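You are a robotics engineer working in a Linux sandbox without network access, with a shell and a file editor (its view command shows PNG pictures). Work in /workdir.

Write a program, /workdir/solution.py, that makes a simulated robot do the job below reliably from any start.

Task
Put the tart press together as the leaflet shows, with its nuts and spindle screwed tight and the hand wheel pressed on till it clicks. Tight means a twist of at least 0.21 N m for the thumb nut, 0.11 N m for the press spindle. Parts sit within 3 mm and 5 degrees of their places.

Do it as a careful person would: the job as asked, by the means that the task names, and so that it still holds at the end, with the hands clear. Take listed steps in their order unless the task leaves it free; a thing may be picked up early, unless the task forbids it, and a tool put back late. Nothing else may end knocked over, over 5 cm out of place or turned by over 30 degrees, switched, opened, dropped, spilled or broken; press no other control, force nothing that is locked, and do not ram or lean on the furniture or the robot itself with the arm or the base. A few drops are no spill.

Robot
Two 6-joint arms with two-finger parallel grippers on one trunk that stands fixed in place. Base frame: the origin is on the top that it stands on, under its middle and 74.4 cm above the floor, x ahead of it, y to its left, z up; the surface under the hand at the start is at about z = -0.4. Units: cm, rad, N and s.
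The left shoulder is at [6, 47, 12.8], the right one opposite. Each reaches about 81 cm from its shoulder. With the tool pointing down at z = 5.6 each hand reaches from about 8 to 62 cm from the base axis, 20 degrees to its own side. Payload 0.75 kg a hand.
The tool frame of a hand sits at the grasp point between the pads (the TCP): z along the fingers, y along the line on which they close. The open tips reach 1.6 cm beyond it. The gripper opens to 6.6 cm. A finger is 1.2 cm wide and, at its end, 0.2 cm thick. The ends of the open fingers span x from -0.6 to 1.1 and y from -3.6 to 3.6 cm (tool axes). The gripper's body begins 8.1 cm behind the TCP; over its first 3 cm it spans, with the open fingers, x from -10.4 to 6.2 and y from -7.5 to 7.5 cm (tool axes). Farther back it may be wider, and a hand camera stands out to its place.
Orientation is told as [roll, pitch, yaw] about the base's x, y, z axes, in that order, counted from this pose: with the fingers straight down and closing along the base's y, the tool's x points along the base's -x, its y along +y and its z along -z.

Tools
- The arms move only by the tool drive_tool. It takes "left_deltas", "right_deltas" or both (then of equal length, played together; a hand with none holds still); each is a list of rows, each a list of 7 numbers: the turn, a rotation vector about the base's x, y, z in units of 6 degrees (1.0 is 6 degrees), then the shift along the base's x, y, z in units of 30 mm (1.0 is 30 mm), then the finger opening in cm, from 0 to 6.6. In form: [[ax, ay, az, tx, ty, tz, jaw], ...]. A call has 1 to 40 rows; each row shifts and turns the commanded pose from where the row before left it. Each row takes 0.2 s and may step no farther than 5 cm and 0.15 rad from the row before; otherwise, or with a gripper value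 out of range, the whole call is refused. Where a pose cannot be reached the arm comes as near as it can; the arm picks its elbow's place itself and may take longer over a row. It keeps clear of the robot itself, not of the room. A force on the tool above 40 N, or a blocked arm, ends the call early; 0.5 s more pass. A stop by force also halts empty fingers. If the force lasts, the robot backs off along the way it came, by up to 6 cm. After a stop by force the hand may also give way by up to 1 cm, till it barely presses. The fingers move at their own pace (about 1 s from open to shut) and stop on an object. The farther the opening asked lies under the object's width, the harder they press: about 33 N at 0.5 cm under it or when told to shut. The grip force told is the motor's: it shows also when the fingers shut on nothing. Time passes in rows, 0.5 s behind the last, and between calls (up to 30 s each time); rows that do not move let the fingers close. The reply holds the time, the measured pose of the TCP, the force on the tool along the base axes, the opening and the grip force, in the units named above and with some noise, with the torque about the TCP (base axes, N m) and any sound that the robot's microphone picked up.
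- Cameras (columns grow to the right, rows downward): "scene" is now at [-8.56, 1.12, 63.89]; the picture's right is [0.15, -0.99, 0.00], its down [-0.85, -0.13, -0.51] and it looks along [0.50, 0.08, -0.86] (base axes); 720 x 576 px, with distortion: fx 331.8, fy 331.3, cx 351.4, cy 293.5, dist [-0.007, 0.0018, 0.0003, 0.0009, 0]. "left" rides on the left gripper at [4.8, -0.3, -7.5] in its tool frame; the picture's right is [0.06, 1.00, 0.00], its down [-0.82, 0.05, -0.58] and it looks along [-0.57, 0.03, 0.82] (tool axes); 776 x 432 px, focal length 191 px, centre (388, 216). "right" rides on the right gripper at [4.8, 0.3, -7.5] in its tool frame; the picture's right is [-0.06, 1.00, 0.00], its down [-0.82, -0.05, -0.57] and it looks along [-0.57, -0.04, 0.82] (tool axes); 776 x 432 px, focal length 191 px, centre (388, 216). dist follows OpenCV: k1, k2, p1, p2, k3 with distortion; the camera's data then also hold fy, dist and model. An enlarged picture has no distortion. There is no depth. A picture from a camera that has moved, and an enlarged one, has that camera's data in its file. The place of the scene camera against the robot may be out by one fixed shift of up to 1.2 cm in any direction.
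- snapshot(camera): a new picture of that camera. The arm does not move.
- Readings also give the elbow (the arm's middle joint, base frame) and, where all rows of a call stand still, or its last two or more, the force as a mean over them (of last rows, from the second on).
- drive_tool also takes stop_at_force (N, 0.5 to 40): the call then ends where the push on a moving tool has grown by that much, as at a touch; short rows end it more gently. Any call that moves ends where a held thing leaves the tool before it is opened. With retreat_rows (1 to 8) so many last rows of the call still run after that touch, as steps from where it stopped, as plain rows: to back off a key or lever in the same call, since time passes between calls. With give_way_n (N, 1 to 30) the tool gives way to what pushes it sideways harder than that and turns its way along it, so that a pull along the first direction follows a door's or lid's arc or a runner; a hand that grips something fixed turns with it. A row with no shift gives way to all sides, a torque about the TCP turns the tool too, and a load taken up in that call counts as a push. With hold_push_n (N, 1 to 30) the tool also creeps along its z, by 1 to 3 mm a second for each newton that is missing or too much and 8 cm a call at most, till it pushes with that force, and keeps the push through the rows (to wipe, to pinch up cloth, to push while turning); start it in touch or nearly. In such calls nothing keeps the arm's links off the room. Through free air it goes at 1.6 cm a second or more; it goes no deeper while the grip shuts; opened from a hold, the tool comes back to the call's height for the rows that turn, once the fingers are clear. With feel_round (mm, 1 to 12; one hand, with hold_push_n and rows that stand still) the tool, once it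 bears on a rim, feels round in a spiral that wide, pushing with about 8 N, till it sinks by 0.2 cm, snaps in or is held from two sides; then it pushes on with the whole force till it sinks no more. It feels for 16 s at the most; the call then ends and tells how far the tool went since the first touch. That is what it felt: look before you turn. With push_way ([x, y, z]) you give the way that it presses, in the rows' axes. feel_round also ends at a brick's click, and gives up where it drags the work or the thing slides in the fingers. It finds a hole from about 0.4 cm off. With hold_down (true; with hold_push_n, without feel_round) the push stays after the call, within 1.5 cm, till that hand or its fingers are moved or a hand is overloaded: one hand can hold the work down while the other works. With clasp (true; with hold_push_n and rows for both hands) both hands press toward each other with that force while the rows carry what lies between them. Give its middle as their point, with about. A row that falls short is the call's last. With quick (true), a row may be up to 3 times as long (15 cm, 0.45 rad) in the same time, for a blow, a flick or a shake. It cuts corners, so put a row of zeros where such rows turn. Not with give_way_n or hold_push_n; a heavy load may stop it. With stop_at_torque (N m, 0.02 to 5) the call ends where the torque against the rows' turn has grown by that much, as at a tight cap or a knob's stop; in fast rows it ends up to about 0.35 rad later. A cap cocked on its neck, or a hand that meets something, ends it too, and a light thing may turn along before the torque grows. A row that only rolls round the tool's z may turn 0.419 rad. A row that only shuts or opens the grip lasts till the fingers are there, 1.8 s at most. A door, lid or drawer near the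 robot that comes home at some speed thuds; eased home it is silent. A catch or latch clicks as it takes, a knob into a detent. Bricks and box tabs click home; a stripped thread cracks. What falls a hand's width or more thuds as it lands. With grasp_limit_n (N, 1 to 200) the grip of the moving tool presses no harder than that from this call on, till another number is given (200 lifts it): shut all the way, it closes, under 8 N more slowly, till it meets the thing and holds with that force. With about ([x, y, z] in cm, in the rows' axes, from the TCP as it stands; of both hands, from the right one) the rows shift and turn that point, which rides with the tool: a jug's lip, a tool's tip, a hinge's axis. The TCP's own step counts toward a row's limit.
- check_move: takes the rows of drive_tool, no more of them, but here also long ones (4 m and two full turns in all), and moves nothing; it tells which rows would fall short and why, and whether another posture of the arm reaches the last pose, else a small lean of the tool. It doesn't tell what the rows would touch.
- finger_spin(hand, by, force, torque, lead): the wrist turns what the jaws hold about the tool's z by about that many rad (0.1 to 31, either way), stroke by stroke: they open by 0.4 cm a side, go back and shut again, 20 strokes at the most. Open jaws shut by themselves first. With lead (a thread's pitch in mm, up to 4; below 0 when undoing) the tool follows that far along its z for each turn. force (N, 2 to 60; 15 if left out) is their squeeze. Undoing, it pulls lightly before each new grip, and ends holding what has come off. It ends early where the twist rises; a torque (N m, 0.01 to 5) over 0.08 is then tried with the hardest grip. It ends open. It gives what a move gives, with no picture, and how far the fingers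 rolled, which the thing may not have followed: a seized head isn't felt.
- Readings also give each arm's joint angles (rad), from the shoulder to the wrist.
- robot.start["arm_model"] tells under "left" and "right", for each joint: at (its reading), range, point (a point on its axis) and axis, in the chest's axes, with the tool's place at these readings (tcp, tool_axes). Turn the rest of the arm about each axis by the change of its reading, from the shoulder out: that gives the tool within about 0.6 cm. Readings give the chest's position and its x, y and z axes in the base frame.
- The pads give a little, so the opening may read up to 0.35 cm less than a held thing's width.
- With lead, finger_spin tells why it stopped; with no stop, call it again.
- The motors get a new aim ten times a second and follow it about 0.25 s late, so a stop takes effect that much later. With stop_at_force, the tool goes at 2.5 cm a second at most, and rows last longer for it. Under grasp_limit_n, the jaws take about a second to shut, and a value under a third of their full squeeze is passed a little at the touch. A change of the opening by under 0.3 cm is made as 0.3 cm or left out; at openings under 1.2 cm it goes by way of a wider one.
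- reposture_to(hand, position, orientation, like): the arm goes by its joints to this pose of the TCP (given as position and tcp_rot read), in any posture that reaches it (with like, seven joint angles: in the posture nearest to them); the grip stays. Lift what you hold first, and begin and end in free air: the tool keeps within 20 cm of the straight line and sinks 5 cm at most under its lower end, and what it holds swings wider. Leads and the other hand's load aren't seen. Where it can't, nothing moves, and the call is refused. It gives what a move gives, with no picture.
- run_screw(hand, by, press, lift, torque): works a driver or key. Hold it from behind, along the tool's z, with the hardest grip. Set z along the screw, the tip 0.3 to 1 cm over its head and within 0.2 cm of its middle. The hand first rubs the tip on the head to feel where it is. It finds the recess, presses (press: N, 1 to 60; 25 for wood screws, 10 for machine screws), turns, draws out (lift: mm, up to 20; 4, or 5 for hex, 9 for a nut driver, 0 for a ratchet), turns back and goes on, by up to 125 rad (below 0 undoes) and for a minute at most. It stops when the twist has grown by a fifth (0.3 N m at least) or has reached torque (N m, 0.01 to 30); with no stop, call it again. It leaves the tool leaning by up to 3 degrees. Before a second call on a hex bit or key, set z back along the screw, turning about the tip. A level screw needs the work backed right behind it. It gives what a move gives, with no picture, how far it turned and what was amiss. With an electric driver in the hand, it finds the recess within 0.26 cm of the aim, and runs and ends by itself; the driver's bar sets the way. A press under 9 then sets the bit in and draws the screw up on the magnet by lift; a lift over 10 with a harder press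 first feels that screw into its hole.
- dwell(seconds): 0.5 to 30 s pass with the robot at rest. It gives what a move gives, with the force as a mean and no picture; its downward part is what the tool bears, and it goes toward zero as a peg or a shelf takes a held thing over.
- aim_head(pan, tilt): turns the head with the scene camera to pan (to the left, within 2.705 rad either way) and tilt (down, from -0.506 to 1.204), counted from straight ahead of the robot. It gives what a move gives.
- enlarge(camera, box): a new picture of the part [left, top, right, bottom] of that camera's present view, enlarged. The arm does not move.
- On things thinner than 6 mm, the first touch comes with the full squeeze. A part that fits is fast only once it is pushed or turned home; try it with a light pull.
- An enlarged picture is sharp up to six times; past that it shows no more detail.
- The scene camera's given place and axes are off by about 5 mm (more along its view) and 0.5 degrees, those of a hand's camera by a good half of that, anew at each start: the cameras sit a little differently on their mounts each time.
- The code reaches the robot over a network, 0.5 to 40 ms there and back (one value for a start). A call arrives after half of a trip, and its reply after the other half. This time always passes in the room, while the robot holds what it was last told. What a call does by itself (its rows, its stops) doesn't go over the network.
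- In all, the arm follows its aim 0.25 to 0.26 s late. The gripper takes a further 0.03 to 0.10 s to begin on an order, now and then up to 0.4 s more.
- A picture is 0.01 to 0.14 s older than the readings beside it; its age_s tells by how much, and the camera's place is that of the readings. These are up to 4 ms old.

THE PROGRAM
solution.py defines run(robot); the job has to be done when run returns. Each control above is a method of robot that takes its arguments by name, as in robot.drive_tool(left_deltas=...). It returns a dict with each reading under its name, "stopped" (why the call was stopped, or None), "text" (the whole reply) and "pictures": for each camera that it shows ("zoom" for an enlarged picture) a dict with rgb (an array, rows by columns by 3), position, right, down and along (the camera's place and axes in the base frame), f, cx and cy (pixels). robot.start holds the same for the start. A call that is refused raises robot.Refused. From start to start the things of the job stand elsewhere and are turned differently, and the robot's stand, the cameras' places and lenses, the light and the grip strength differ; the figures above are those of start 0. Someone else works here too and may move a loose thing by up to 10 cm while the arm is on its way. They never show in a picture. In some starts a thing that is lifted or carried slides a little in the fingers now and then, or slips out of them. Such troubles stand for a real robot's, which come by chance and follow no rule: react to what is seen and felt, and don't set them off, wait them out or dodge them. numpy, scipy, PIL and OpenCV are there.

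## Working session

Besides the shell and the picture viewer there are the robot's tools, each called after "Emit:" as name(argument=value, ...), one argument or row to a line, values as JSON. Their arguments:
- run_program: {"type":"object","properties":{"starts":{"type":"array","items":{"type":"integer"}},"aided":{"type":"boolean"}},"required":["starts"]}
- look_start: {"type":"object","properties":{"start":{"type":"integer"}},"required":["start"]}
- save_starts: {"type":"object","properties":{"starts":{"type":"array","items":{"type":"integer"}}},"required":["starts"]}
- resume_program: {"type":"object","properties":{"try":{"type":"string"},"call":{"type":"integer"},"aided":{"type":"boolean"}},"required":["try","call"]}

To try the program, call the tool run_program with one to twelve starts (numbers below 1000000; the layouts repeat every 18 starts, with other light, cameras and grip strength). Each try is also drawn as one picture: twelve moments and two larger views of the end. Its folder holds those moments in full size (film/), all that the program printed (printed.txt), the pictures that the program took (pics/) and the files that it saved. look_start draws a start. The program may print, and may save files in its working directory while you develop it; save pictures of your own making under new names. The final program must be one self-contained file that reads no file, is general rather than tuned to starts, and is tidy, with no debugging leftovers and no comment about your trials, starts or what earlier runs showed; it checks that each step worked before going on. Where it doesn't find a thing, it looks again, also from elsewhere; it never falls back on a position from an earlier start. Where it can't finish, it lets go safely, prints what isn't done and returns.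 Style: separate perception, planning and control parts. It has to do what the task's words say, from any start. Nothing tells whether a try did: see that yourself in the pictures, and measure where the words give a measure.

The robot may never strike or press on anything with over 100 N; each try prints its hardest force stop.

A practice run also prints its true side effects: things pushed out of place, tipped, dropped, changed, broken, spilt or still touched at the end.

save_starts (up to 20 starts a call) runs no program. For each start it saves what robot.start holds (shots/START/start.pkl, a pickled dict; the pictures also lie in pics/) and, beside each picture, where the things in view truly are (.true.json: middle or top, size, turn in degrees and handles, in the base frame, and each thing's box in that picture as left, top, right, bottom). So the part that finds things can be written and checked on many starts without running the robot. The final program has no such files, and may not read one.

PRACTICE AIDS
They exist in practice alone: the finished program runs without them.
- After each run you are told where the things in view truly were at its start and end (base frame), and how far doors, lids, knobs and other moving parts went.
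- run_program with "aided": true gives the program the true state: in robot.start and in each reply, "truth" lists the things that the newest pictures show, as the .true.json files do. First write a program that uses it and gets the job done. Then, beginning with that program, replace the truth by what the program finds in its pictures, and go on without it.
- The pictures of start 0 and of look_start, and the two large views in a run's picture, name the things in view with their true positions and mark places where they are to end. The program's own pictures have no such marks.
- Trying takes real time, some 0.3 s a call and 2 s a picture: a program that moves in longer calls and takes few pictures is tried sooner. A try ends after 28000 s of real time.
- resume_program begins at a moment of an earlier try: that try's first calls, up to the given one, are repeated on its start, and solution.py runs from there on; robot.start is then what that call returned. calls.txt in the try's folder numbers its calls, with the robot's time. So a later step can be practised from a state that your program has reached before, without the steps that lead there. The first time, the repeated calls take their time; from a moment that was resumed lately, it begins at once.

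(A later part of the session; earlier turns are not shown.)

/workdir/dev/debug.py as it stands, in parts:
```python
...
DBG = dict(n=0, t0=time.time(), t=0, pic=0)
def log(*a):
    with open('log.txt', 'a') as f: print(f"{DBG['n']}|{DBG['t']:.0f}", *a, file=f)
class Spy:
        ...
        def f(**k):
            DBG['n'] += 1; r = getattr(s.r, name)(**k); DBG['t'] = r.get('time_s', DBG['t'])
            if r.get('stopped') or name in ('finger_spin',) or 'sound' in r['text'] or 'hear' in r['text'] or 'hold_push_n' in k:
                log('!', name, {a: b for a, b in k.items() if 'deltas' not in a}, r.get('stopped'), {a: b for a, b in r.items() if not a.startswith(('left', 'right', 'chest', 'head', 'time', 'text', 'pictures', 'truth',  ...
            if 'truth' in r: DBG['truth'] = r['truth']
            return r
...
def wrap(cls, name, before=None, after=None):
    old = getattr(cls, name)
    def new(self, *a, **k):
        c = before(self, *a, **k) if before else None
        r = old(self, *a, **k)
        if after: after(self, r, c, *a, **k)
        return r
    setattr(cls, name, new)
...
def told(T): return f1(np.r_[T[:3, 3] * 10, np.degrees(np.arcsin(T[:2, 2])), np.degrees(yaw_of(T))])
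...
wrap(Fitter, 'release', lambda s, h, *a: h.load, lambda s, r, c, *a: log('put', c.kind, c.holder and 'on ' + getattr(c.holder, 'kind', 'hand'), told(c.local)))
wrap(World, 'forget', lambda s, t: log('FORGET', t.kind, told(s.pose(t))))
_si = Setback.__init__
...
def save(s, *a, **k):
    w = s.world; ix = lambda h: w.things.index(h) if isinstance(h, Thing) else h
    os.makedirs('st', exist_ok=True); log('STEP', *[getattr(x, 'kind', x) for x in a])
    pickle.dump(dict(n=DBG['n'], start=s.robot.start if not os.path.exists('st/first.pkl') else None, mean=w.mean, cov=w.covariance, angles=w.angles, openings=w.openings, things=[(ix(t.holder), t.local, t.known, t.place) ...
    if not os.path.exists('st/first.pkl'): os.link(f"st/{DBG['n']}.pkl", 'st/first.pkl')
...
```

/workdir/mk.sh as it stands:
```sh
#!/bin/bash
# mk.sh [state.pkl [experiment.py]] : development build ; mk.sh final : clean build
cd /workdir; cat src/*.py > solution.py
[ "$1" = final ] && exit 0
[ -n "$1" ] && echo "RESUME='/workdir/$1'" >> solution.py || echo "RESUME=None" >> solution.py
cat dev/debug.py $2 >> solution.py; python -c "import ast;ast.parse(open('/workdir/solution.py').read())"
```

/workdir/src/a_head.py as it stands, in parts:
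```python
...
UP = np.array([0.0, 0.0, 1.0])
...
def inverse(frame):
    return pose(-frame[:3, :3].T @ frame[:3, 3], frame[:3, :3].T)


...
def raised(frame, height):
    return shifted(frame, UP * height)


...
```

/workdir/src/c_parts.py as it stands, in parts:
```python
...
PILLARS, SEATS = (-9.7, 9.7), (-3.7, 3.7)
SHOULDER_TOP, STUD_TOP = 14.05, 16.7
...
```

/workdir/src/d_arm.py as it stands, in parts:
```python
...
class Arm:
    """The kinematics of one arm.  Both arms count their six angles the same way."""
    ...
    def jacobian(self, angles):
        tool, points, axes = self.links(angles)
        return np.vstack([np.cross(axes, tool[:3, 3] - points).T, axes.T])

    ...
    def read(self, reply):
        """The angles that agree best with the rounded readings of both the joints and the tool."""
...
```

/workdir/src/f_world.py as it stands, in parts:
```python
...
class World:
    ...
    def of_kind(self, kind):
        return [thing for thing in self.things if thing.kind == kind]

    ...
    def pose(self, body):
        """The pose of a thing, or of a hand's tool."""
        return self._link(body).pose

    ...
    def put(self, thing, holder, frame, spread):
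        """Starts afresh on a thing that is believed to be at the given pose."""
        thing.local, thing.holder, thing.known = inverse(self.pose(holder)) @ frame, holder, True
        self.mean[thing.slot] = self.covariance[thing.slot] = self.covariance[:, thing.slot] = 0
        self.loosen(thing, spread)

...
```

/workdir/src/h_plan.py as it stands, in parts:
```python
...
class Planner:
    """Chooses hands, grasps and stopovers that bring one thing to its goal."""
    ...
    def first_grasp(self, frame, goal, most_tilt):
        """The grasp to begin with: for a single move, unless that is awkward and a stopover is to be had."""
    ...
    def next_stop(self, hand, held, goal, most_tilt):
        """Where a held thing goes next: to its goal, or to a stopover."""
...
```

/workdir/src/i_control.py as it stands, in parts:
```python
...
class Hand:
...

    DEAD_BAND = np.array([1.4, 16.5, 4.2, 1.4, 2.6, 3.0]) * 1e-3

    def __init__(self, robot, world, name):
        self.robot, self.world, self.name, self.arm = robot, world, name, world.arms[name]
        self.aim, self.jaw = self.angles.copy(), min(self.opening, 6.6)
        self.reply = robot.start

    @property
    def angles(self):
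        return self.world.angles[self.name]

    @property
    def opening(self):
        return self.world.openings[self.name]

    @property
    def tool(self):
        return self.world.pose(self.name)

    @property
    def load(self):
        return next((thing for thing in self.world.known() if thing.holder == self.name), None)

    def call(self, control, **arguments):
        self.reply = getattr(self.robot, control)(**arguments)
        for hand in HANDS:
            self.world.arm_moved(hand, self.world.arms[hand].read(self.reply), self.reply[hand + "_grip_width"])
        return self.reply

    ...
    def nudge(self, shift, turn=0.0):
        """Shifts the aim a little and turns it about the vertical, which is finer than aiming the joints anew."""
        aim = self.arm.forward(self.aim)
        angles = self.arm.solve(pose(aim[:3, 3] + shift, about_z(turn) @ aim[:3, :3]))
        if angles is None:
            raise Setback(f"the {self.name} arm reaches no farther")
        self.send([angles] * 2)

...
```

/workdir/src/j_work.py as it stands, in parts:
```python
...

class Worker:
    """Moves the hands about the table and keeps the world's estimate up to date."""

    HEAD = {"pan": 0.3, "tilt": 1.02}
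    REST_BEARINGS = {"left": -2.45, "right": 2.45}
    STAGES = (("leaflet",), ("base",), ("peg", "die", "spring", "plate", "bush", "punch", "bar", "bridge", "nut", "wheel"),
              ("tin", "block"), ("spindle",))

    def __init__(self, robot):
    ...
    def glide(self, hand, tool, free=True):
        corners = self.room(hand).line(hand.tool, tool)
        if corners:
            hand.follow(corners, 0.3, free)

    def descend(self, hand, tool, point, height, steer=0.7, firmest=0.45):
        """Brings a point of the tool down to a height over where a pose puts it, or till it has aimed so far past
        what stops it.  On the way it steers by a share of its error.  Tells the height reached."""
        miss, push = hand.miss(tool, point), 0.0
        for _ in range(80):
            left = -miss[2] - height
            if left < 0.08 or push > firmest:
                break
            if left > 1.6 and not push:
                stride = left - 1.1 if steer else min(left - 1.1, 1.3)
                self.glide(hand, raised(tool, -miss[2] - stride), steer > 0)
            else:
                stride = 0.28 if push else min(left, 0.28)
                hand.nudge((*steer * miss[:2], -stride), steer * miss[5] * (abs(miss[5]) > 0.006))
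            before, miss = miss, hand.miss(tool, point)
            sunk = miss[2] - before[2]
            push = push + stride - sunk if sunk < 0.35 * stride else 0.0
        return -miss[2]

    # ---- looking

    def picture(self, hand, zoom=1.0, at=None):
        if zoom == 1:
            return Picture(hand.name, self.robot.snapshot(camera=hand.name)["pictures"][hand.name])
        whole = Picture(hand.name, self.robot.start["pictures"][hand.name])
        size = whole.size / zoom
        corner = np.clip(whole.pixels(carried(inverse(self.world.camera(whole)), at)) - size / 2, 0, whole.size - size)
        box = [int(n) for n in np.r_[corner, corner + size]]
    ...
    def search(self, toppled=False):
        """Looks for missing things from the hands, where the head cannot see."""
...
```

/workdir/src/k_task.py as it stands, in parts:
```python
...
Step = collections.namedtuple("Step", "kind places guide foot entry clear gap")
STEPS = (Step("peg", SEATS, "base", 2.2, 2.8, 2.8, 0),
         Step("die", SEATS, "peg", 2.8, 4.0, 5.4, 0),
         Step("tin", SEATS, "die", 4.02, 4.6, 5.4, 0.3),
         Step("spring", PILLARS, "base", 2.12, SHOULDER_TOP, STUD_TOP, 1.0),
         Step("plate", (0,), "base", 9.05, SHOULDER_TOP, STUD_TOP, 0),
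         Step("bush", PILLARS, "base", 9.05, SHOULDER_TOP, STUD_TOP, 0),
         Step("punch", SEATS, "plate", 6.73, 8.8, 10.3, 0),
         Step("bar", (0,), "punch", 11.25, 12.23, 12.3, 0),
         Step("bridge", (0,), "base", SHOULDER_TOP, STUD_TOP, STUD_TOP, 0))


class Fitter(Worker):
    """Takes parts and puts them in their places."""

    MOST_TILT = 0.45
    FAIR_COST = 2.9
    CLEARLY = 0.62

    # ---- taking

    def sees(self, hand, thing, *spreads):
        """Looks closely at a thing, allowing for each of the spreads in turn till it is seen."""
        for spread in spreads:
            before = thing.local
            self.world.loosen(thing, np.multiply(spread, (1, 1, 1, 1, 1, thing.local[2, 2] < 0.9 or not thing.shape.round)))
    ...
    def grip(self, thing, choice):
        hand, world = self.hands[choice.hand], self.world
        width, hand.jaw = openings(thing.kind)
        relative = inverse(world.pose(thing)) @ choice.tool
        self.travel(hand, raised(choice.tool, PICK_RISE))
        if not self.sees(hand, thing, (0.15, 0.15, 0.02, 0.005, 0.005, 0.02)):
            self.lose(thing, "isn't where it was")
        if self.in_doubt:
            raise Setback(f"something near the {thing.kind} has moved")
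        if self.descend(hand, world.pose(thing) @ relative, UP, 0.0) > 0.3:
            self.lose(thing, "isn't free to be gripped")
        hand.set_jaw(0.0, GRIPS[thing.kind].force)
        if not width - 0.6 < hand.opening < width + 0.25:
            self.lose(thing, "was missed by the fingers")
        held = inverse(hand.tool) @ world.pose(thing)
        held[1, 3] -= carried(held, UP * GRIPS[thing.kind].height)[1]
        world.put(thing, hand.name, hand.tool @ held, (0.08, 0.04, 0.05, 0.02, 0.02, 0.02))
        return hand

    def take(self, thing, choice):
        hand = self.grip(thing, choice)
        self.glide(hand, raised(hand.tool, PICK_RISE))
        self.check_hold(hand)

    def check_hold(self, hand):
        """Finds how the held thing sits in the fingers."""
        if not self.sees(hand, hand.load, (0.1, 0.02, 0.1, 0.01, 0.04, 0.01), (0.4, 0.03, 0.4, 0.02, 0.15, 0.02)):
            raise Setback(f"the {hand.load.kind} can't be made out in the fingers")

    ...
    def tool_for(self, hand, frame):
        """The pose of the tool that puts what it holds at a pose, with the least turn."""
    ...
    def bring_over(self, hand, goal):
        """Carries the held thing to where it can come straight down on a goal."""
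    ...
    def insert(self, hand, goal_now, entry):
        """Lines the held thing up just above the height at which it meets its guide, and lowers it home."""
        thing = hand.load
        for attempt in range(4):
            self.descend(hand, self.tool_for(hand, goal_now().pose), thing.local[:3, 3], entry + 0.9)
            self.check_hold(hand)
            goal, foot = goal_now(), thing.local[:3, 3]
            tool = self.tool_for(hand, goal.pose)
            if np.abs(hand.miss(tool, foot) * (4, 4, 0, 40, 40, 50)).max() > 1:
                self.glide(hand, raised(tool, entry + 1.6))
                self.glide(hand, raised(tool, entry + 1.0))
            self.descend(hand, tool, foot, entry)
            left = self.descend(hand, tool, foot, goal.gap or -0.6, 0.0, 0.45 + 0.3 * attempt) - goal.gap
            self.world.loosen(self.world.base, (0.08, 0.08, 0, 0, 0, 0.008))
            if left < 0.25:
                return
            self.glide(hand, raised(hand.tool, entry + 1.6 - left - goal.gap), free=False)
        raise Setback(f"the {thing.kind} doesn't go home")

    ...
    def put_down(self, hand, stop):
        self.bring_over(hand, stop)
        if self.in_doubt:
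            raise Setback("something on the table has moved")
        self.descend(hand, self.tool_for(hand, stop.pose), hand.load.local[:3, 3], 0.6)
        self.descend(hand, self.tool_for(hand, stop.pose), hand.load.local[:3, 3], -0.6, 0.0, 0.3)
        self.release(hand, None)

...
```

```bash
cd /workdir && ls runs/002_start0/pics runs/003_start0/pics | grep png | tr '\n' ' '; cat mont.py; grep -v '^[0-9|]*   ' runs/017_start0/log.txt | cut -c1-150 | uniq | tail -42
```

```text
000_left.png 000_right.png 000_scene.png 003_scene.png 004_zoom.png 005_zoom.png 006_zoom.png 007_zoom.png 008_zoom.png 000_left.png 000_right.png 000_scene.png 004_scene.png 005_zoom.png 006_zoom.png 007_zoom.png 008_zoom.png 009_zoom.png 010_zoom.png 011_zoom.png 013_right.png 014_zoom.png 017_right.png 018_zoom.png 020_right.png 021_zoom.png import sys, numpy as np
from PIL import Image, ImageDraw
def mont(files,out,cols=3,w=None,crop=None,labels=None):
    ims=[Image.open(f).convert('RGB') if isinstance(f,str) else Image.fromarray(f) for f in files]
    if crop: ims=[i.crop(crop) for i in ims]
    if w: ims=[i.resize((w,int(i.height*w/i.width)),Image.LANCZOS) for i in ims]
    W=max(i.width for i in ims);H=max(i.height for i in ims)
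    rows=(len(ims)+cols-1)//cols
    M=Image.new('RGB',(W*cols,H*rows))
    for k,i in enumerate(ims):
        d=ImageDraw.Draw(i); t=labels[k] if labels else (files[k][-28:] if isinstance(files[k],str) else str(k))
        d.rectangle([0,0,6*len(t)+4,12],fill=(0,0,0)); d.text((2,0),t,fill=(255,255,0))
        M.paste(i,((k%cols)*W,(k//cols)*H))
    M.save(out)
if __name__=='__main__':
    mont(sys.argv[4:],sys.argv[1],int(sys.argv[2]),int(sys.argv[3]) or None)
176|235 take die right cost 0.4 [255.8 -153.3 24.2 0.0 0.0 -111.7] [1.0 0.3 2.0 -0.0 0.9 -0.2]
187|259 ! drive_tool {} stopped in row 6 (right hand): the held thing left the tool; the commanded pose is now the measured one {} 
187|259 SETBACK the right arm was stopped in row 6 (right hand): the held thing left the tool; the commanded pose is now the measured one
188|261 FORGET die [254.9 -156.0 32.9 0.4 0.5 -0.0]
198|268 detect scene missing [] new die[25.3 -15.8]
198|268 detect scene missing [] new
198|268 take die right cost 0.4 [254.1 -155.6 24.2 0.0 0.0 -111.9] [1.0 0.3 2.0 -0.0 0.9 -0.2]
223|300 put die None [139.6 -8.1 0.4 0.0 0.4 9.8]
223|300 take die left cost 0.9 [140.2 -10.4 24.7 -0.0 -0.4 102.6] [-1.4 0.6 1.4 0.0 1.1 -0.0]
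258|343 put die on base [37.1 -0.3 28.0 0.2 -0.1 -53.2]
258|343 STEP tin -3.7
258|343 take tin right cost 0.5 [491.2 -16.5 28.9 17.4 19.9 -131.3] [0.8 0.8 1.1 0.0 0.8 -0.1]
288|389 put tin None [137.9 -8.6 -1.2 0.3 -0.7 96.9]
288|389 take tin left cost 1.1 [138.5 -11.3 27.4 -0.3 0.7 102.0] [-1.4 0.6 1.4 0.0 1.2 -0.0]
318|430 put tin None [29.7 128.4 -3.3 -0.2 0.3 117.1]
318|430 take tin right cost 0.4 [477.4 -209.9 29.0 7.8 4.4 -150.8] [0.6 0.5 1.6 -0.0 0.9 0.0]
345|470 put tin None [139.5 -7.9 0.1 0.1 -0.2 48.6]
345|470 take tin left cost 1.1 [140.1 -10.4 28.8 -0.1 0.2 102.4] [-1.4 0.6 1.4 0.0 1.2 -0.0]
374|507 put tin on base [-37.5 -0.7 40.3 0.8 0.2 -19.4]
374|507 STEP tin 3.7
374|507 take tin left cost 1.1 [30.9 126.5 25.4 0.2 -0.3 122.1] [-1.7 0.2 2.1 0.0 0.9 -0.6]
402|536 put tin None [30.7 127.8 -3.3 -0.4 0.8 117.4]
402|536 take tin left cost 1.1 [31.9 126.1 25.4 0.4 -0.8 122.5] [-1.7 0.2 2.1 0.0 0.9 -0.6]
431|565 put tin None [30.1 128.4 -3.1 -0.4 -0.1 117.3]
431|565 take tin left cost 1.1 [31.3 126.2 25.6 0.4 0.1 122.4] [-1.7 0.2 2.1 0.0 0.9 -0.6]
460|593 put tin None [30.5 129.0 -3.5 -0.2 0.8 117.2]
460|593 take tin left cost 1.1 [31.8 127.3 25.2 0.2 -0.8 122.3] [-1.7 0.2 2.1 0.0 0.9 -0.6]
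488|620 put tin None [30.4 128.5 -3.8 -0.5 0.5 117.2]
488|620 take tin left cost 1.1 [31.5 126.6 25.0 0.5 -0.5 122.3] [-1.7 0.2 2.1 0.0 0.9 -0.6]
516|647 put tin None [30.0 128.7 -3.3 -0.5 0.0 117.0]
516|647 take tin left cost 1.1 [31.1 126.6 25.4 0.5 -0.0 122.1] [-1.7 0.2 2.1 0.0 0.9 -0.6]
545|674 put tin None [30.5 129.2 -3.7 -0.2 0.3 116.9]
545|674 take tin left cost 1.1 [31.7 127.3 25.0 0.2 -0.3 121.9] [-1.7 0.2 2.1 0.0 0.9 -0.6]
575|704 put tin None [29.7 128.8 -5.3 -0.7 0.7 116.8]
575|704 take tin left cost 1.1 [30.7 127.0 23.4 0.7 -0.7 121.9] [-1.7 0.2 2.1 0.1 0.9 -0.6]
603|731 put tin None [28.9 127.8 -3.8 -0.3 0.2 117.2]
603|731 take tin left cost 1.1 [30.0 125.8 24.9 0.3 -0.2 122.3] [-1.7 0.2 2.1 0.0 0.9 -0.6]
632|759 put tin None [30.1 127.6 -3.4 -0.2 0.4 117.1]
632|759 take tin left cost 1.1 [31.3 125.6 25.4 0.2 -0.4 122.2] [-1.7 0.2 2.1 0.0 0.9 -0.6]
659|786 put tin None [30.2 128.8 -3.3 -0.6 0.1 116.6]
659|786 STEP
659|786 END real 719 cpu 66
```

```bash
cd /workdir && python mont.py /tmp/m.png 2 760 runs/003_start0/pics/00{5,6,7,8}_zoom.png
```

```text
(no output)
```

View /tmp/m.png

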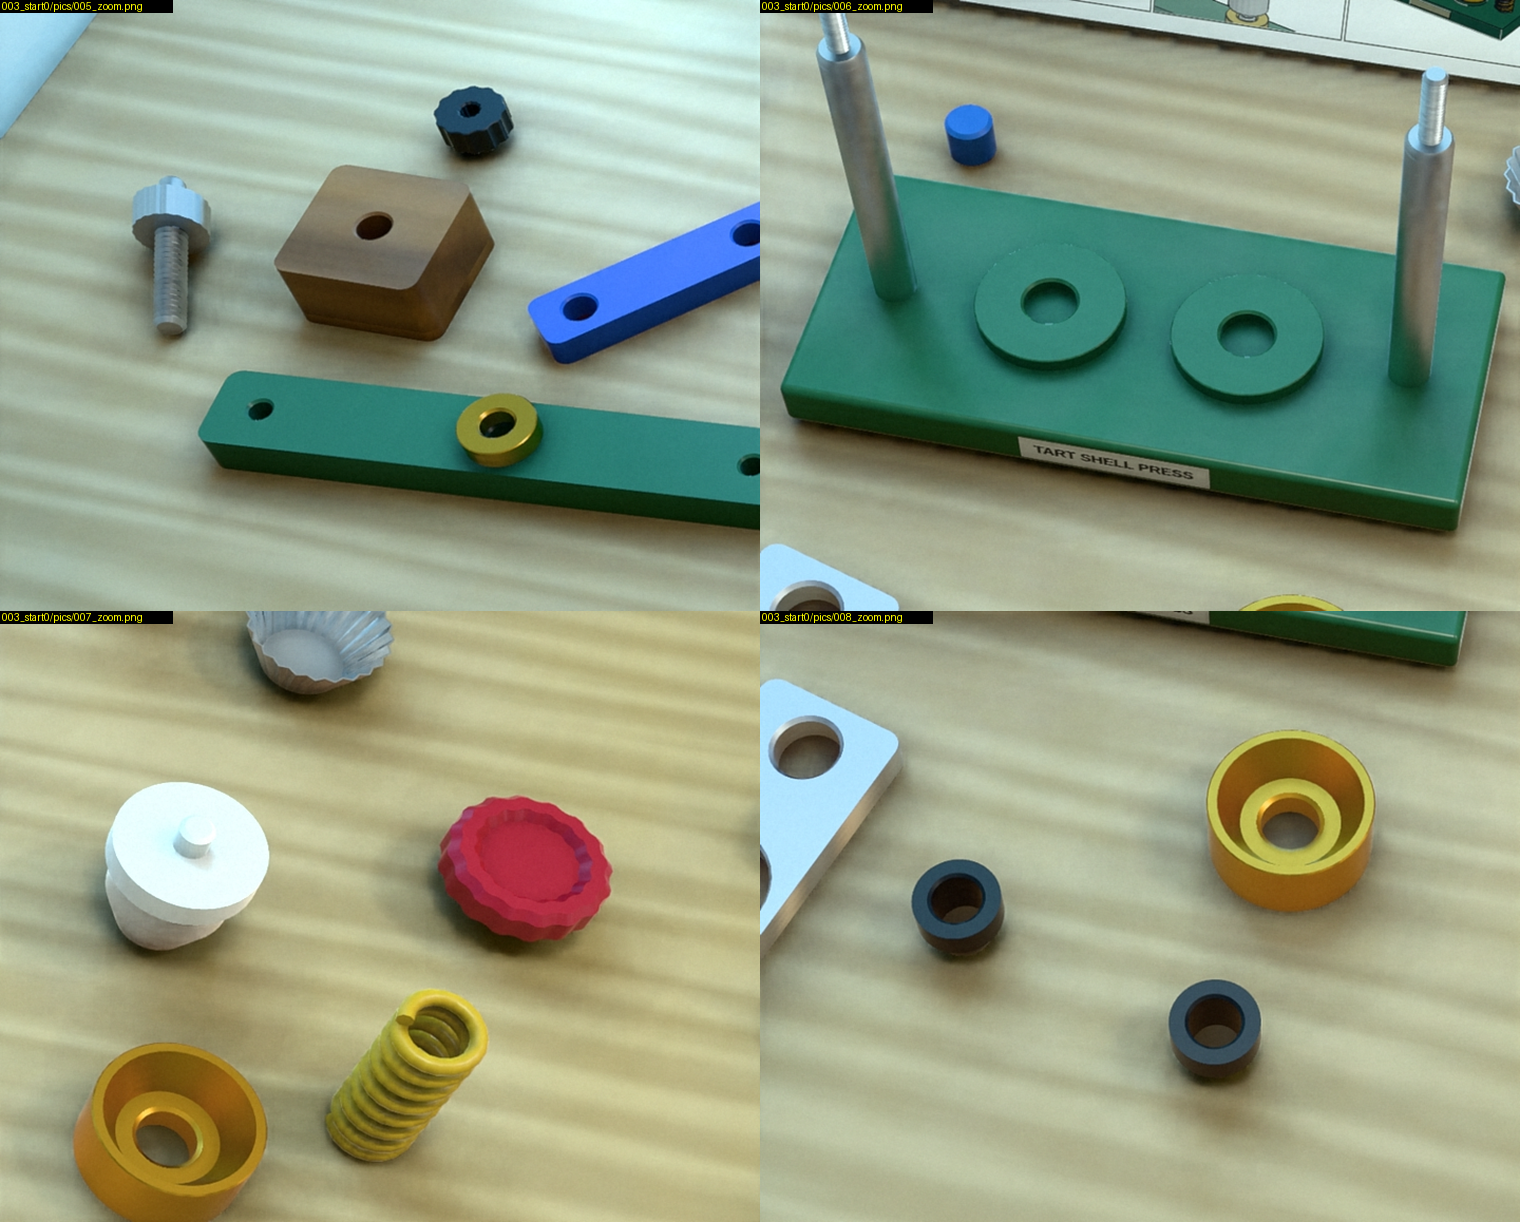

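```bash
cd /workdir && python mont.py /tmp/m.png 2 600 runs/002_start0/pics/00{7,8}_zoom.png
```

```text
(no output)
```

View /tmp/m.png

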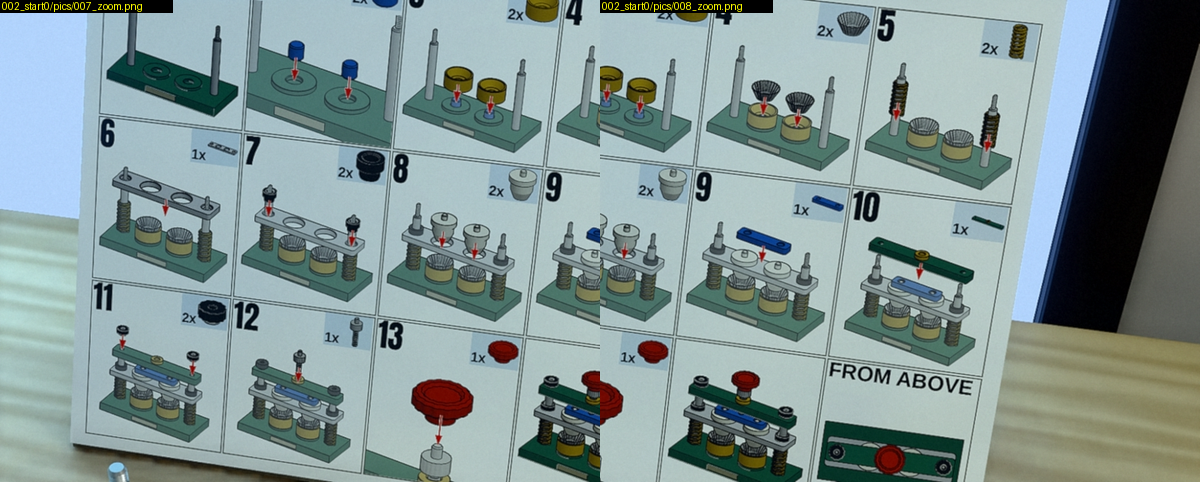

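```bash
cd /workdir && python - <<'P'
import re
p='src/k_task.py'; s=open(p).read()
a=s.index('STEPS = ('); b=s.index('class Fitter')
s=s[:a]+'''STEPS = (Step("peg", SEATS, "base", 2.2, 2.8, 2.8, 0),
         Step("die", SEATS, "peg", 2.8, 4.0, 5.4, 0),
         Step("tin", SEATS, "die", 4.02, 4.6, 5.4, 0.45),
         Step("spring", PILLARS, "base", 2.18, SHOULDER_TOP, STUD_TOP, 1.0),
         Step("plate", (0,), "base", 9.2, SHOULDER_TOP, STUD_TOP, 0),
         Step("bush", PILLARS, "base", 9.2, SHOULDER_TOP, STUD_TOP, 0),
         Step("punch", SEATS, "plate", 6.88, 8.9, 10.4, 0),
         Step("bar", (0,), "punch", 11.4, 12.4, 12.4, 0),
         Step("bridge", (0,), "base", SHOULDER_TOP, STUD_TOP, STUD_TOP, 0))


'''+s[b:]
s=s.replace('''    FAIR_COST = 2.9
    CLEARLY''','''    CLEARLY''')
s=s.replace("if self.descend(hand, world.pose(thing) @ relative, UP, 0.0) > 0.3:","if self.descend(hand, world.pose(thing) @ relative, UP, 0.0, 0.7, 1.2) > 0.3:")
open(p,'w').write(s)
p='dev/debug.py'; s=open(p).read()
s=s.replace('''wrap(World, 'forget',''','''def rec(s, r, c, control, **k):
    with open('rec.pkl', 'ab') as f: pickle.dump(dict(n=DBG['n'], hand=s.name, control=control, by=sys._getframe(3).f_code.co_name, aim=s.aim.copy(), q=s.angles.copy(), tool=s.tool, load=s.load and s.load.kind, r={a: b for a, b in r.items() if a not in ('pictures', 'truth')}, k=k), f)
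wrap(Hand, 'call', after=rec)
wrap(World, 'forget',''')
open(p,'w').write(s)
P
./mk.sh runs/017_start4/st/489.pkl; tail -3 runs/017_start4/log.txt | cut -c1-200; grep -n 'put plate\|put spring' runs/017_start4/log.txt
```

```text
490|642 SETBACK no grasp suits the bush
490|642 STEP
490|642 END real 1643 cpu 1020
148:410|515 put spring on base [-96.6 0.1 21.1 0.8 0.8 -63.1]
161:448|560 put spring on base [97.4 -0.2 20.7 -0.3 0.9 -19.4]
174:488|608 put plate on base [1.2 1.2 92.6 0.1 -0.1 179.7]
```

Emit:
resume_program(
  try="017_start4",
  call=489,
)

```text
start 4: the program ran to its end; ended at 890 s after 238 calls; force stops 0; side effects: none; picture: runs/018_start4/film.png
truly, at the start (base frame, cm): tart press base middle [38.3, 36.7, 7.5], turned -88.0 degrees; centring peg middle [19.9, 37.3, 0.0], turned 23.0 degrees; cup die middle [49.0, 13.7, 0.5], turned -90.0 degrees; fluted tart tin middle [21.1, 10.7, 0.2], turned -9.0 degrees; pillar spring middle [34.4, 19.8, 2.7], turned 44.0 degrees; guide bush middle [34.9, 6.9, 0.3], turned -171.0 degrees; shell punch middle [61.2, 1.4, 1.9], turned -24.0 degrees; centring peg middle [48.4, 30.7, 0.0], turned -4.0 degrees; cup die middle [36.3, -7.3, 0.5], turned 159.0 degrees; fluted tart tin middle [47.8, -7.2, 0.2], turned -168.0 degrees; pillar spring middle [10.8, 19.0, 2.7], turned -27.0 degrees; guide bush middle [19.9, 29.7, 0.3], turned -7.0 degrees; shell punch middle [49.7, 4.5, 1.9], turned 147.0 degrees; punch plate middle [20.9, 73.9, -0.2], turned 54.0 degrees; pressure bar middle [44.5, 57.8, -0.2], turned -69.0 degrees; press bridge middle [35.5, 65.2, 0.4], turned -90.0 degrees
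truly, at the end (base frame, cm): tart press base middle [38.3, 36.7, 7.5], turned -88.0 degrees; centring peg middle [38.0, 40.4, 2.3], turned 2.0 degrees; cup die middle [38.5, 33.0, 3.3], turned 2.0 degrees; fluted tart tin middle [38.5, 33.0, 4.2], turned 9.0 degrees; pillar spring middle [38.7, 27.1, 4.9], turned 70.0 degrees; guide bush middle [37.9, 46.4, 9.6], turned -128.0 degrees; shell punch middle [38.1, 40.5, 8.8], turned -108.0 degrees; centring peg middle [38.5, 33.0, 2.2], turned -180.0 degrees; cup die middle [38.0, 40.4, 3.3], turned -55.0 degrees; fluted tart tin middle [38.0, 40.4, 4.2], turned 43.0 degrees; pillar spring middle [37.9, 46.5, 4.9], turned 43.0 degrees; guide bush middle [38.7, 27.0, 9.5], turned 3.0 degrees; shell punch middle [38.4, 33.0, 8.8], turned 167.0 degrees; punch plate middle [38.2, 36.7, 9.0], turned -88.0 degrees; pressure bar middle [38.2, 36.7, 11.2], turned -88.0 degrees; press bridge middle [38.3, 36.8, 14.4], turned 92.0 degrees
```

```bash
cd /workdir && cut -c1-170 runs/018_start4/log.txt | grep -v ' look ' | tail -62
```

```text
489|0 STEP bush -9.7
489|0 take bush left cost 1.3 [205.4 296.7 30.2 0.0 0.0 131.6] [-0.8 -0.1 2.5 -0.0 0.8 -0.0]
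495|618   desc 4 to 0.00 got 0.06 [0.9 -0.0 -0.6 -0.8 0.1] [-0.5 0.8 5.0]
497|620   took 2.74 18.3
509|634   desc 8 to 5.75 got 5.62 [-0.7 -0.4 0.3 0.5 0.2] [10.6 -5.1 3.7]
513|637   desc 3 to 4.85 got 4.90 [-0.0 -0.1 0.3 0.5 0.0] [8.3 -4.6 4.2]
525|650   desc 12 to -0.60 got -0.06 [-1.2 0.9 1.0 1.5 0.1] [0.3 1.0 35.5]
529|653 put bush on base [-97.4 -0.1 91.8 0.4 0.6 -83.1]
530|655 STEP bush 9.7
530|655 take bush left cost 1.2 [353.5 66.4 30.2 0.0 0.0 131.6] [-0.9 0.6 1.3 -0.0 1.2 -0.1]
537|663   desc 5 to 0.00 got 0.07 [-0.6 -0.2 0.4 0.3 0.1] [1.9 -2.1 3.3]
539|665   took 2.81 19.5
547|676   desc 4 to 5.75 got 5.75 [-0.5 -0.3 -0.1 -0.7 0.2] [1.9 0.0 4.6]
552|681   desc 4 to 4.85 got 4.79 [0.2 0.6 -0.0 -1.4 0.1] [3.2 -0.2 5.0]
563|692   desc 11 to -0.60 got -0.21 [-2.1 0.3 0.1 1.3 0.2] [-0.8 0.1 36.1]
567|696 put bush on base [96.9 -0.6 91.7 -0.1 0.8 -48.7]
568|698 STEP punch -3.7
568|698 take punch left cost 2.6 [497.9 45.2 53.4 18.5 -14.7 141.4] [-0.8 0.7 1.1 0.0 0.9 -0.1]
576|708   desc 6 to 0.00 got 0.07 [1.0 0.6 0.2 0.2 -0.0] [3.2 -2.9 5.0]
578|710   took 5.07 21.8
587|723   desc 5 to 2.92 got 2.91 [0.1 -0.8 0.0 -0.1 0.2] [0.4 -1.2 4.4]
591|726   desc 3 to 2.02 got 2.00 [-0.1 0.7 0.1 -0.4 -0.0] [0.1 -0.3 4.3]
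596|731   desc 5 to -0.60 got 0.11 [-1.5 0.6 0.4 0.6 0.2] [-6.6 2.8 21.5]
600|734 put punch on base [-37.3 0.3 69.1 0.2 0.4 -73.0]
600|734 STEP punch 3.7
600|734 take punch left cost 1.0 [606.6 13.6 50.4 49.8 -15.4 160.8] [-0.8 1.0 0.9 0.8 0.6 -1.0]
607|744   desc 5 to 0.00 got 0.01 [0.7 0.3 -0.0 0.0 0.1] [0.4 -2.7 3.4]
609|746   took 5.07 22.3
619|762   desc 6 to 0.60 got 0.52 [-0.1 0.8 0.1 0.3 -0.1] [2.1 -2.3 3.2]
623|766   desc 4 to -0.60 got -0.00 [-0.3 1.9 0.4 -0.2 -0.3] [0.0 2.0 9.8]
627|770 put punch None [140.6 8.3 -0.1 -0.0 -0.0 -126.1]
627|770 take punch left cost 1.0 [141.1 5.9 53.3 0.0 0.0 102.6] [-1.4 0.5 1.5 -0.0 1.2 -0.0]
635|781   desc 6 to 0.00 got -0.11 [-0.8 -0.5 -0.2 0.1 -0.1] [-0.2 1.6 4.0]
637|782   took 5.07 22.5
647|797   desc 6 to 2.92 got 2.90 [0.1 0.4 -0.1 0.1 0.1] [3.2 0.1 4.6]
651|800   desc 3 to 2.02 got 2.09 [-0.0 0.3 0.0 -0.2 -0.0] [1.4 0.2 5.4]
657|806   desc 6 to -0.60 got -0.02 [0.1 -0.2 0.2 0.5 0.3] [5.0 -1.3 19.5]
661|810 put punch on base [37.8 0.7 68.9 0.1 -0.0 -175.4]
661|810 STEP bar 0
661|810 take bar left cost 0.9 [453.5 574.2 18.2 0.0 0.0 110.4] [0.3 0.4 1.8 -0.1 1.0 1.5]
668|820   desc 5 to 0.00 got -0.09 [0.6 0.0 0.1 -0.0 -0.1] [0.6 0.9 4.8]
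670|822   took 2.70 21.9
679|832   desc 5 to 1.90 got 1.96 [-0.2 0.6 -0.3 0.0 -0.1] [3.0 -0.6 4.4]
684|836   desc 4 to 1.00 got 1.03 [-0.5 0.2 0.1 0.4 -0.1] [1.7 -0.4 5.2]
689|841   desc 5 to -0.60 got -0.03 [0.1 -0.1 0.1 0.4 -0.0] [3.5 -0.7 18.1]
693|845 put bar on base [-0.2 0.8 113.8 -0.2 -0.4 0.1]
693|845 STEP bridge 0
693|845 take bridge left cost 0.9 [363.3 655.0 18.7 0.0 0.0 -90.9] [0.6 0.2 2.0 -0.1 0.9 -1.0]
700|857   desc 5 to 0.00 got -0.02 [0.2 -0.3 -0.2 -0.0 -0.3] [1.7 2.3 4.7]
702|859   took 3.55 33.1
709|872   desc 3 to 3.55 got 3.62 [-1.2 0.9 0.5 -3.7 0.1] [7.2 -1.4 2.4]
716|879   desc 4 to 2.65 got 2.52 [0.0 -0.4 -0.1 -0.3 0.1] [3.9 -0.6 1.7]
722|885   desc 6 to -0.60 got -0.02 [-0.0 -0.2 0.0 0.6 -0.0] [3.5 0.1 19.7]
726|889 put bridge on base [0.7 -0.2 140.2 -0.1 -0.0 -179.9]
727|890 STEP
727|890 END real 1056 cpu 14
```

```bash
cd /workdir && tail -2 runs/018_start4/calls.txt | cut -c1-200; cat dev/lib.py | head -20; cat dev/plot.py | head -12; cat > dev/r1.py <<'P'
import sys,pickle; sys.path.insert(0,'dev')
from lib import *
from plot import plot
def recs(d):
    out=[]
    with open(d+'/rec.pkl','rb') as f:
        while True:
            try: out.append(pickle.load(f))
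            except EOFError: return out
if __name__=='__main__':
    d=sys.argv[1]; R=recs(d); st=pickle.load(open(d+'/st/first.pkl','rb'))['start']
    E=[];T=[]
    for r in R:
        h=r['hand']; arm=Arm(st,h); J=arm.jacobian(r['q'])
        w=np.r_[np.array(r['r'][h+'_ft_force'])/100,r['r'][h+'_wrist_torque']]
        T.append(-J.T@w); E.append((r['aim']-r['q'])*1e3)
    E=np.array(E);T=np.array(T)
    for r,e,t in zip(R,E,T):
        if int(sys.argv[2])<=r['n']<=int(sys.argv[3]): print(r['n'],r['by'][:6],f"{r['tool'][2,3]:.2f}",np.round(e).astype(int),np.round(t,2),r['r'][r['hand']+'_ft_force'])
P
python dev/r1.py runs/018_start4 500 530
```

```text
726 889.2 s enlarge
727 890.4 s drive_tool
import os,glob,json,pickle,sys,time
os.environ['OMP_NUM_THREADS']='1';os.environ['OPENBLAS_NUM_THREADS']='1'
for _f in sorted(glob.glob('/workdir/src/*.py')): exec(compile(open(_f).read(),_f,'exec'))
sys.path.insert(0,'/workdir')
from mont import mont
from PIL import Image
np.set_printoptions(suppress=True,linewidth=200,precision=2)
NAMES={'tart press base':'base','centring peg':'peg','cup die':'die'}
def kind_of(n):
    for k,w in (('base','base'),('peg','peg'),('die','die'),('tin','tin'),('spring','spring'),('plate','plate'),('bush','bush'),('bar','bar'),('bridge','bridge'),('punch','punch'),('nut','nut'),('spindle','spindle'),('wheel','wheel'),('block','block')):
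        if w in n.split(): return k
def load(f):
    d=json.load(open(f[:-4]+'.json')); d['rgb']=np.array(Image.open(f).convert('RGB')); return d
def start(s): return pickle.load(open(f'/workdir/shots/{s}/start.pkl','rb'))
def setstate(w,r):
    for h in HANDS: w.arm_moved(h,w.arms[h].solve(read_tool(r,h)),r[h+'_grip_width'])
def draw(w,pic,things=None,met={},scale=1,cover=True):
    im=pic.rgb.copy()
    if cover:
        c=cv2.findContours(pic.covered,cv2.RETR_LIST,cv2.CHAIN_APPROX_SIMPLE)[0]; cv2.drawContours(im,c,-1,(0,160,255),1)
import numpy as np,cv2
def plot(panels,out='/tmp/m.png',W=1200,H=130,names=None):
    im=np.full((H*len(panels),W,3),255,np.uint8)
    for i,P in enumerate(panels):
        P=np.atleast_2d(P); lo,hi=np.nanmin(P),np.nanmax(P); hi+=1e-9
        Y=lambda v:int(H*i+H-6-(v-lo)/(hi-lo)*(H-12))
        cv2.line(im,(0,H*i),(W,H*i),(0,0,0))
        if lo<0<hi: cv2.line(im,(0,Y(0)),(W,Y(0)),(190,190,190))
        for c,v in zip(((200,0,0),(0,0,220),(0,140,0),(0,150,200)),P):
            pts=np.array([(45+int(k*(W-50)/len(v)),Y(x)) for k,x in enumerate(v)],np.int32)
            cv2.polylines(im,[pts],False,c,1,cv2.LINE_AA)
            for p in pts: cv2.circle(im,tuple(map(int,p)),2,c,-1)
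500 follow 21.06 [ 0  0 -6  5  2  1] [-0.24 -1.25 -4.41 -0.29 -2.67  0.04] [-10.6, 7.1, -5.1]
502 follow 19.42 [  3 -17  15   2 -10   3] [-0.1   0.39  4.06  0.14  2.39  0.03] [12.1, -7.1, 4.0]
503 nudge 19.08 [  2 -18   4   1  -3   4] [0.06 0.37 4.03 0.23 2.37 0.03] [11.8, -7.4, 3.8]
504 nudge 18.83 [  2 -17   3   1  -3   3] [0.29 0.19 4.12 0.33 2.52 0.02] [12.2, -8.3, 3.4]
505 nudge 18.69 [  2 -15   6   1  -4   4] [0.37 0.74 4.01 0.38 2.11 0.02] [10.5, -7.5, 4.6]
506 nudge 18.30 [  0 -15   2   1  -3   2] [0.2  0.56 4.11 0.31 2.31 0.02] [11.4, -7.5, 4.0]
507 nudge 18.19 [ -1 -12   4   2  -2   1] [-0.11  0.61  3.49  0.16  1.85  0.07] [9.7, -5.7, 3.8]
508 nudge 18.16 [ -2 -11   8   2  -5   0] [0.09 0.72 3.51 0.24 1.78 0.02] [9.3, -5.9, 4.1]
509 nudge 17.90 [ -3 -11   8   1  -5  -1] [-0.41  0.6   3.64 -0.05  1.96  0.  ] [10.6, -5.1, 3.7]
511 nudge 17.57 [ -4 -10   4   1  -2  -1] [-0.49  0.43  3.43 -0.08  1.91  0.02] [10.4, -4.8, 3.1]
512 nudge 17.47 [-5 -6  5  1 -3 -2] [-0.44  0.53  3.06 -0.12  1.59 -0.01] [9.0, -4.0, 3.2]
513 nudge 17.19 [-5 -5  4  1 -2 -2] [-0.09  0.95  3.29  0.07  1.51 -0.03] [8.3, -4.6, 4.2]
514 follow 15.75 [-4 18 -3  0  6 -3] [-0.29  2.05  2.42 -0.1   0.33 -0.06] [3.5, -1.0, 6.3]
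515 follow 14.39 [ 1 17  2 -1  0 -2] [0.44 1.69 2.14 0.3  0.32 0.  ] [2.5, -2.8, 5.3]
516 follow 13.10 [-2 22 -3  0  7  4] [-0.01  2.57  2.91  0.01  0.39 -0.06] [3.6, -1.9, 7.5]
517 nudge 13.01 [-2 25 -1  0  2  4] [-0.34  3.38  3.51 -0.14  0.39 -0.  ] [4.0, -1.3, 9.6]
518 nudge 12.86 [-1 28  0 -1  0  5] [0.03 5.12 4.76 0.12 0.26 0.  ] [3.6, -2.2, 14.4]
519 nudge 12.69 [-2 31 -1 -1  1  5] [-0.19  4.86  4.74 -0.07  0.42 -0.03] [4.4, -1.9, 13.6]
520 nudge 12.55 [-2 34  0 -1 -1  5] [-0.11  6.16  5.51  0.05  0.25  0.  ] [3.8, -1.9, 17.1]
521 nudge 12.44 [-2 38  2 -2 -2  4] [0.09 7.25 6.34 0.18 0.34 0.01] [3.6, -2.4, 19.7]
522 nudge 12.37 [-1 42  3 -1 -4  4] [-0.12  7.32  6.08  0.06  0.07  0.01] [3.0, -1.4, 20.1]
523 nudge 12.23 [-2 46  2 -1 -5  3] [-0.05  9.22  8.03  0.03  0.37 -0.05] [4.8, -2.5, 25.2]
524 nudge 12.23 [-2 52  4 -1 -8  4] [ 0.02 11.53  9.24  0.13 -0.1   0.  ] [3.4, -2.0, 31.7]
525 nudge 12.23 [ -2  56   9  -2 -15   4] [-0.35 12.85  8.96  0.05 -1.02 -0.01] [0.3, 1.0, 35.5]
526 set_ja 12.22 [-1  2 -4  0  8  2] [ 0.09  1.15  3.67  0.12  2.22 -0.04] [8.0, -5.0, 1.7]
527 set_ja 12.22 [-1  2 -4  0  5  3] [ 0.17  0.84  3.37  0.15  2.17 -0.06] [7.7, -5.0, 0.9]
528 follow 15.51 [ -2 -12 -17  -1  12   4] [-0.11 -2.48 -1.88 -0.07  0.33 -0.03] [-0.2, 0.5, -7.5]
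530 follow 19.77 [ -3 -23   8   0  -7   3] [-0.22 -2.18 -1.97 -0.06  0.14  0.04] [-1.0, 1.1, -6.9]
```

```bash
cd /workdir && for s in 0 13 4; do echo start $s; grep desc runs/017_start$s/log.txt | python -c "
import sys,re
fr=[];co=[]
for l in sys.stdin:
    m=re.search(r'to (\S+) got (\S+) \[.*\] \[(.*)\]',l); t,g=float(m[1]),float(m[2]); f=float(m[3].split()[2])
    (fr if g-t<.1 else co).append((f,g) if g-t>=.1 else f)
fr.sort(); print('free',fr[:3],fr[len(fr)//2],fr[-8:]); print('contact',co)
"; done; grep -n 'desc\|take\|put' runs/017_start0/log.txt | sed -n 1,16p | cut -c1-140
```

```text
start 0
free [-3.3, -2.3, -1.2] 5.0 [7.3, 7.4, 7.4, 7.6, 7.6, 7.7, 7.7, 7.8]
contact [(13.9, 0.03), (12.2, 0.1), (31.0, -0.41), (28.4, -0.45), (10.9, -0.03), (13.1, -0.08), (9.8, 0.02)]
start 13
free [-1.9, 2.2, 4.3] 5.1 [-1.9, 2.2, 4.3, 4.4, 5.1, 5.3, 5.4, 5.8]
contact [(0.4, 2.19), (18.6, 0.06), (21.2, 0.14), (8.0, -0.0), (0.0, 0.58)]
start 4
free [0.9, 0.9, 1.0] 4.9 [6.1, 6.3, 6.8, 6.8, 7.1, 7.9, 17.4, 20.6]
contact [(34.0, -0.23), (22.3, 0.02), (-0.7, 0.74), (15.1, -0.04), (17.0, 0.48), (18.7, 0.14)]
6:30|60 take peg left cost 1.1 [491.2 222.8 24.2 0.0 0.0 151.1] [-0.5 0.6 1.4 0.0 1.2 0.0]
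8:37|68   desc 5 to 0.00 got -0.04 [0.8 0.6 0.3 0.3 -0.0] [2.1 -1.5 4.6]
12:48|83   desc 5 to 1.50 got 1.56 [-0.2 -0.7 -0.2 -0.0 0.3] [5.5 -7.0 -1.2]
14:55|89   desc 6 to 0.60 got 0.61 [0.1 0.0 0.8 0.6 -0.0] [7.1 -6.0 2.0]
15:61|94   desc 6 to -0.60 got 0.03 [-0.5 0.5 1.4 1.1 -0.0] [2.8 -3.6 13.9]
17:65|98 put peg on base [-37.6 0.0 23.2 0.0 0.2 -9.6]
19:65|98 take peg right cost 0.5 [415.0 -63.1 24.2 0.0 0.0 -131.3] [0.9 0.8 1.1 -0.0 1.3 -0.0]
21:73|120   desc 5 to 0.00 got -0.06 [-0.4 -0.1 0.1 -0.2 0.1] [4.2 4.9 3.7]
25:86|136   desc 7 to 0.60 got 0.54 [-0.0 0.7 -0.2 0.3 -0.1] [1.2 3.0 4.2]
26:90|139   desc 4 to -0.60 got 0.10 [-0.1 -2.5 -0.8 0.4 0.0] [1.3 2.8 12.2]
28:94|143 put peg None [120.1 2.3 2.0 0.3 0.0 -4.1]
29:94|143 take peg left cost 1.0 [122.0 0.7 26.2 -0.3 -0.0 137.3] [-1.4 0.5 1.5 0.0 1.1 -0.7]
31:102|158   desc 5 to 0.00 got 0.07 [0.1 0.1 0.3 0.5 0.1] [0.4 -1.5 4.6]
35:114|171   desc 6 to 1.50 got 1.38 [0.9 -1.2 1.2 -0.9 -0.1] [-3.0 2.4 2.0]
37:119|175   desc 4 to 0.60 got 0.60 [-1.4 0.6 1.4 -0.7 -0.0] [1.7 -1.9 5.3]
38:129|185   desc 10 to -0.60 got -0.41 [-1.4 1.9 2.2 -0.0 -0.3] [-2.9 2.8 31.0]
```

```bash
cd /workdir && python - <<'P'
p='src/j_work.py'; s=open(p).read()
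a=s.index('    def descend'); b=s.index('    # ---- looking')
s=s[:a]+'''    def descend(self, hand, tool, point, height, steer=0.7, firmest=TOUCH):
        """Brings a point of the tool down to a height over where a pose puts it, or till it is borne by a force.
        On the way it steers by a share of its error.  Tells the height reached."""
        miss, lag = hand.miss(tool, point), 0.0
        for _ in range(80):
            left = -miss[2] - height
            if left < 0.08 or lag > 3.0 or hand.push > (firmest if lag else max(firmest, 20)):
                break
            if left > 1.6 and hand.push < TOUCH:
                stride = left - 1.1 if steer else min(left - 1.1, 1.3)
                self.glide(hand, raised(tool, -miss[2] - stride), steer > 0)
            else:
                stride = 0.2 if hand.push > 25 else 0.28 if lag else min(left, 0.28)
                hand.nudge((*steer * miss[:2], -stride), steer * miss[5] * (abs(miss[5]) > 0.006))
            before, miss = miss, hand.miss(tool, point)
            sunk = miss[2] - before[2]
            lag = lag + stride - sunk if sunk < 0.6 * stride else 0.0
        return -miss[2]

'''+s[b:]
s=s.replace('''class Worker:''','''# Readings of the upward force that tell a touch from the joints' friction, and that send a push fit home.
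TOUCH, FIRM_PUSH = 11.0, 32.0


class Worker:''')
open(p,'w').write(s)
p='src/i_control.py'; s=open(p).read()
s=s.replace('''    def call(self''','''    @property
    def push(self):
        return self.reply[self.name + "_ft_force"][2]

    def call(self''')
open(p,'w').write(s)
p='src/k_task.py'; s=open(p).read()
s=s.replace("UP, 0.0, 0.7, 1.2) > 0.3","UP, 0.0) > 0.3").replace("-0.6, 0.0, 0.3)","-0.8, 0.0)").replace("0.0, 0.45 + 0.3 * attempt)","0.0, TOUCH + 5 * attempt)")
open(p,'w').write(s)
P
cat > dev/x2.py <<'P'
def show(f, hand, tag, zoom=1.6):
    r = f.robot.enlarge(camera=hand.name, box=[194, 60, 582, 276]); os.makedirs('ov', exist_ok=True)
    cv2.imwrite(f"ov/{DBG['n']:04d}.jpg", r['pictures']['zoom']['rgb'][..., ::-1]); log('PIC', tag)
def state(f, hand, tag):
    r = hand.reply; n = hand.name
    log(tag, told(inverse(f.world.pose(f.world.base)) @ hand.tool), 'q6', round(hand.angles[5], 2), 'w', hand.opening, r[n + '_ft_force'], r[n + '_wrist_torque'])
def experiment(f):
    w = f.world; f.MOST_TILT = 0.0
    step = Step("nut", PILLARS, "base", 15.65, STUD_TOP, STUD_TOP, 0); x = PILLARS[0]
    goal = f.goal(step, x); thing = w.of_kind('nut')[0]
    for _ in range(3):
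        pl = Planner(w, f.terrain, thing)
        f.take(thing, pl.first_grasp(w.pose(thing), goal, 0.0)); hand = f.hands[thing.holder]
        stop = pl.next_stop(hand.name, thing.local, goal, 0.0)
        if stop is goal: break
        f.put_down(hand, stop)
    f.bring_over(hand, f.goal(step, x)); entry = 1.05
    f.descend(hand, f.tool_for(hand, f.goal(step, x).pose), thing.local[:3, 3], entry + 0.9); f.check_hold(hand)
    log('held', told(thing.local)); tool = f.tool_for(hand, f.goal(step, x).pose); foot = thing.local[:3, 3]
    f.descend(hand, tool, foot, entry); save(f)
    f.descend(hand, tool, foot, -0.6, 0.0); state(f, hand, 'down'); show(f, hand, 'down'); save(f)
    for i in range(4):
        hand.call('finger_spin', hand=hand.name, by=6.28, lead=1.5, torque=0.3); log(hand.reply['text'][:700]); hand.aim = hand.angles.copy()
        state(f, hand, 'spun')
        if i == 0: w.put(thing, w.base, w.pose(thing), np.zeros(6))
        f.sees(hand, thing, (0.05, 0.05, 0.2, 0.01, 0.01, 0)); log('nut', told(thing.local))
    save(f)
P
./mk.sh runs/018_start4/st/727.pkl dev/x2.py
```

```text
(no output)
```

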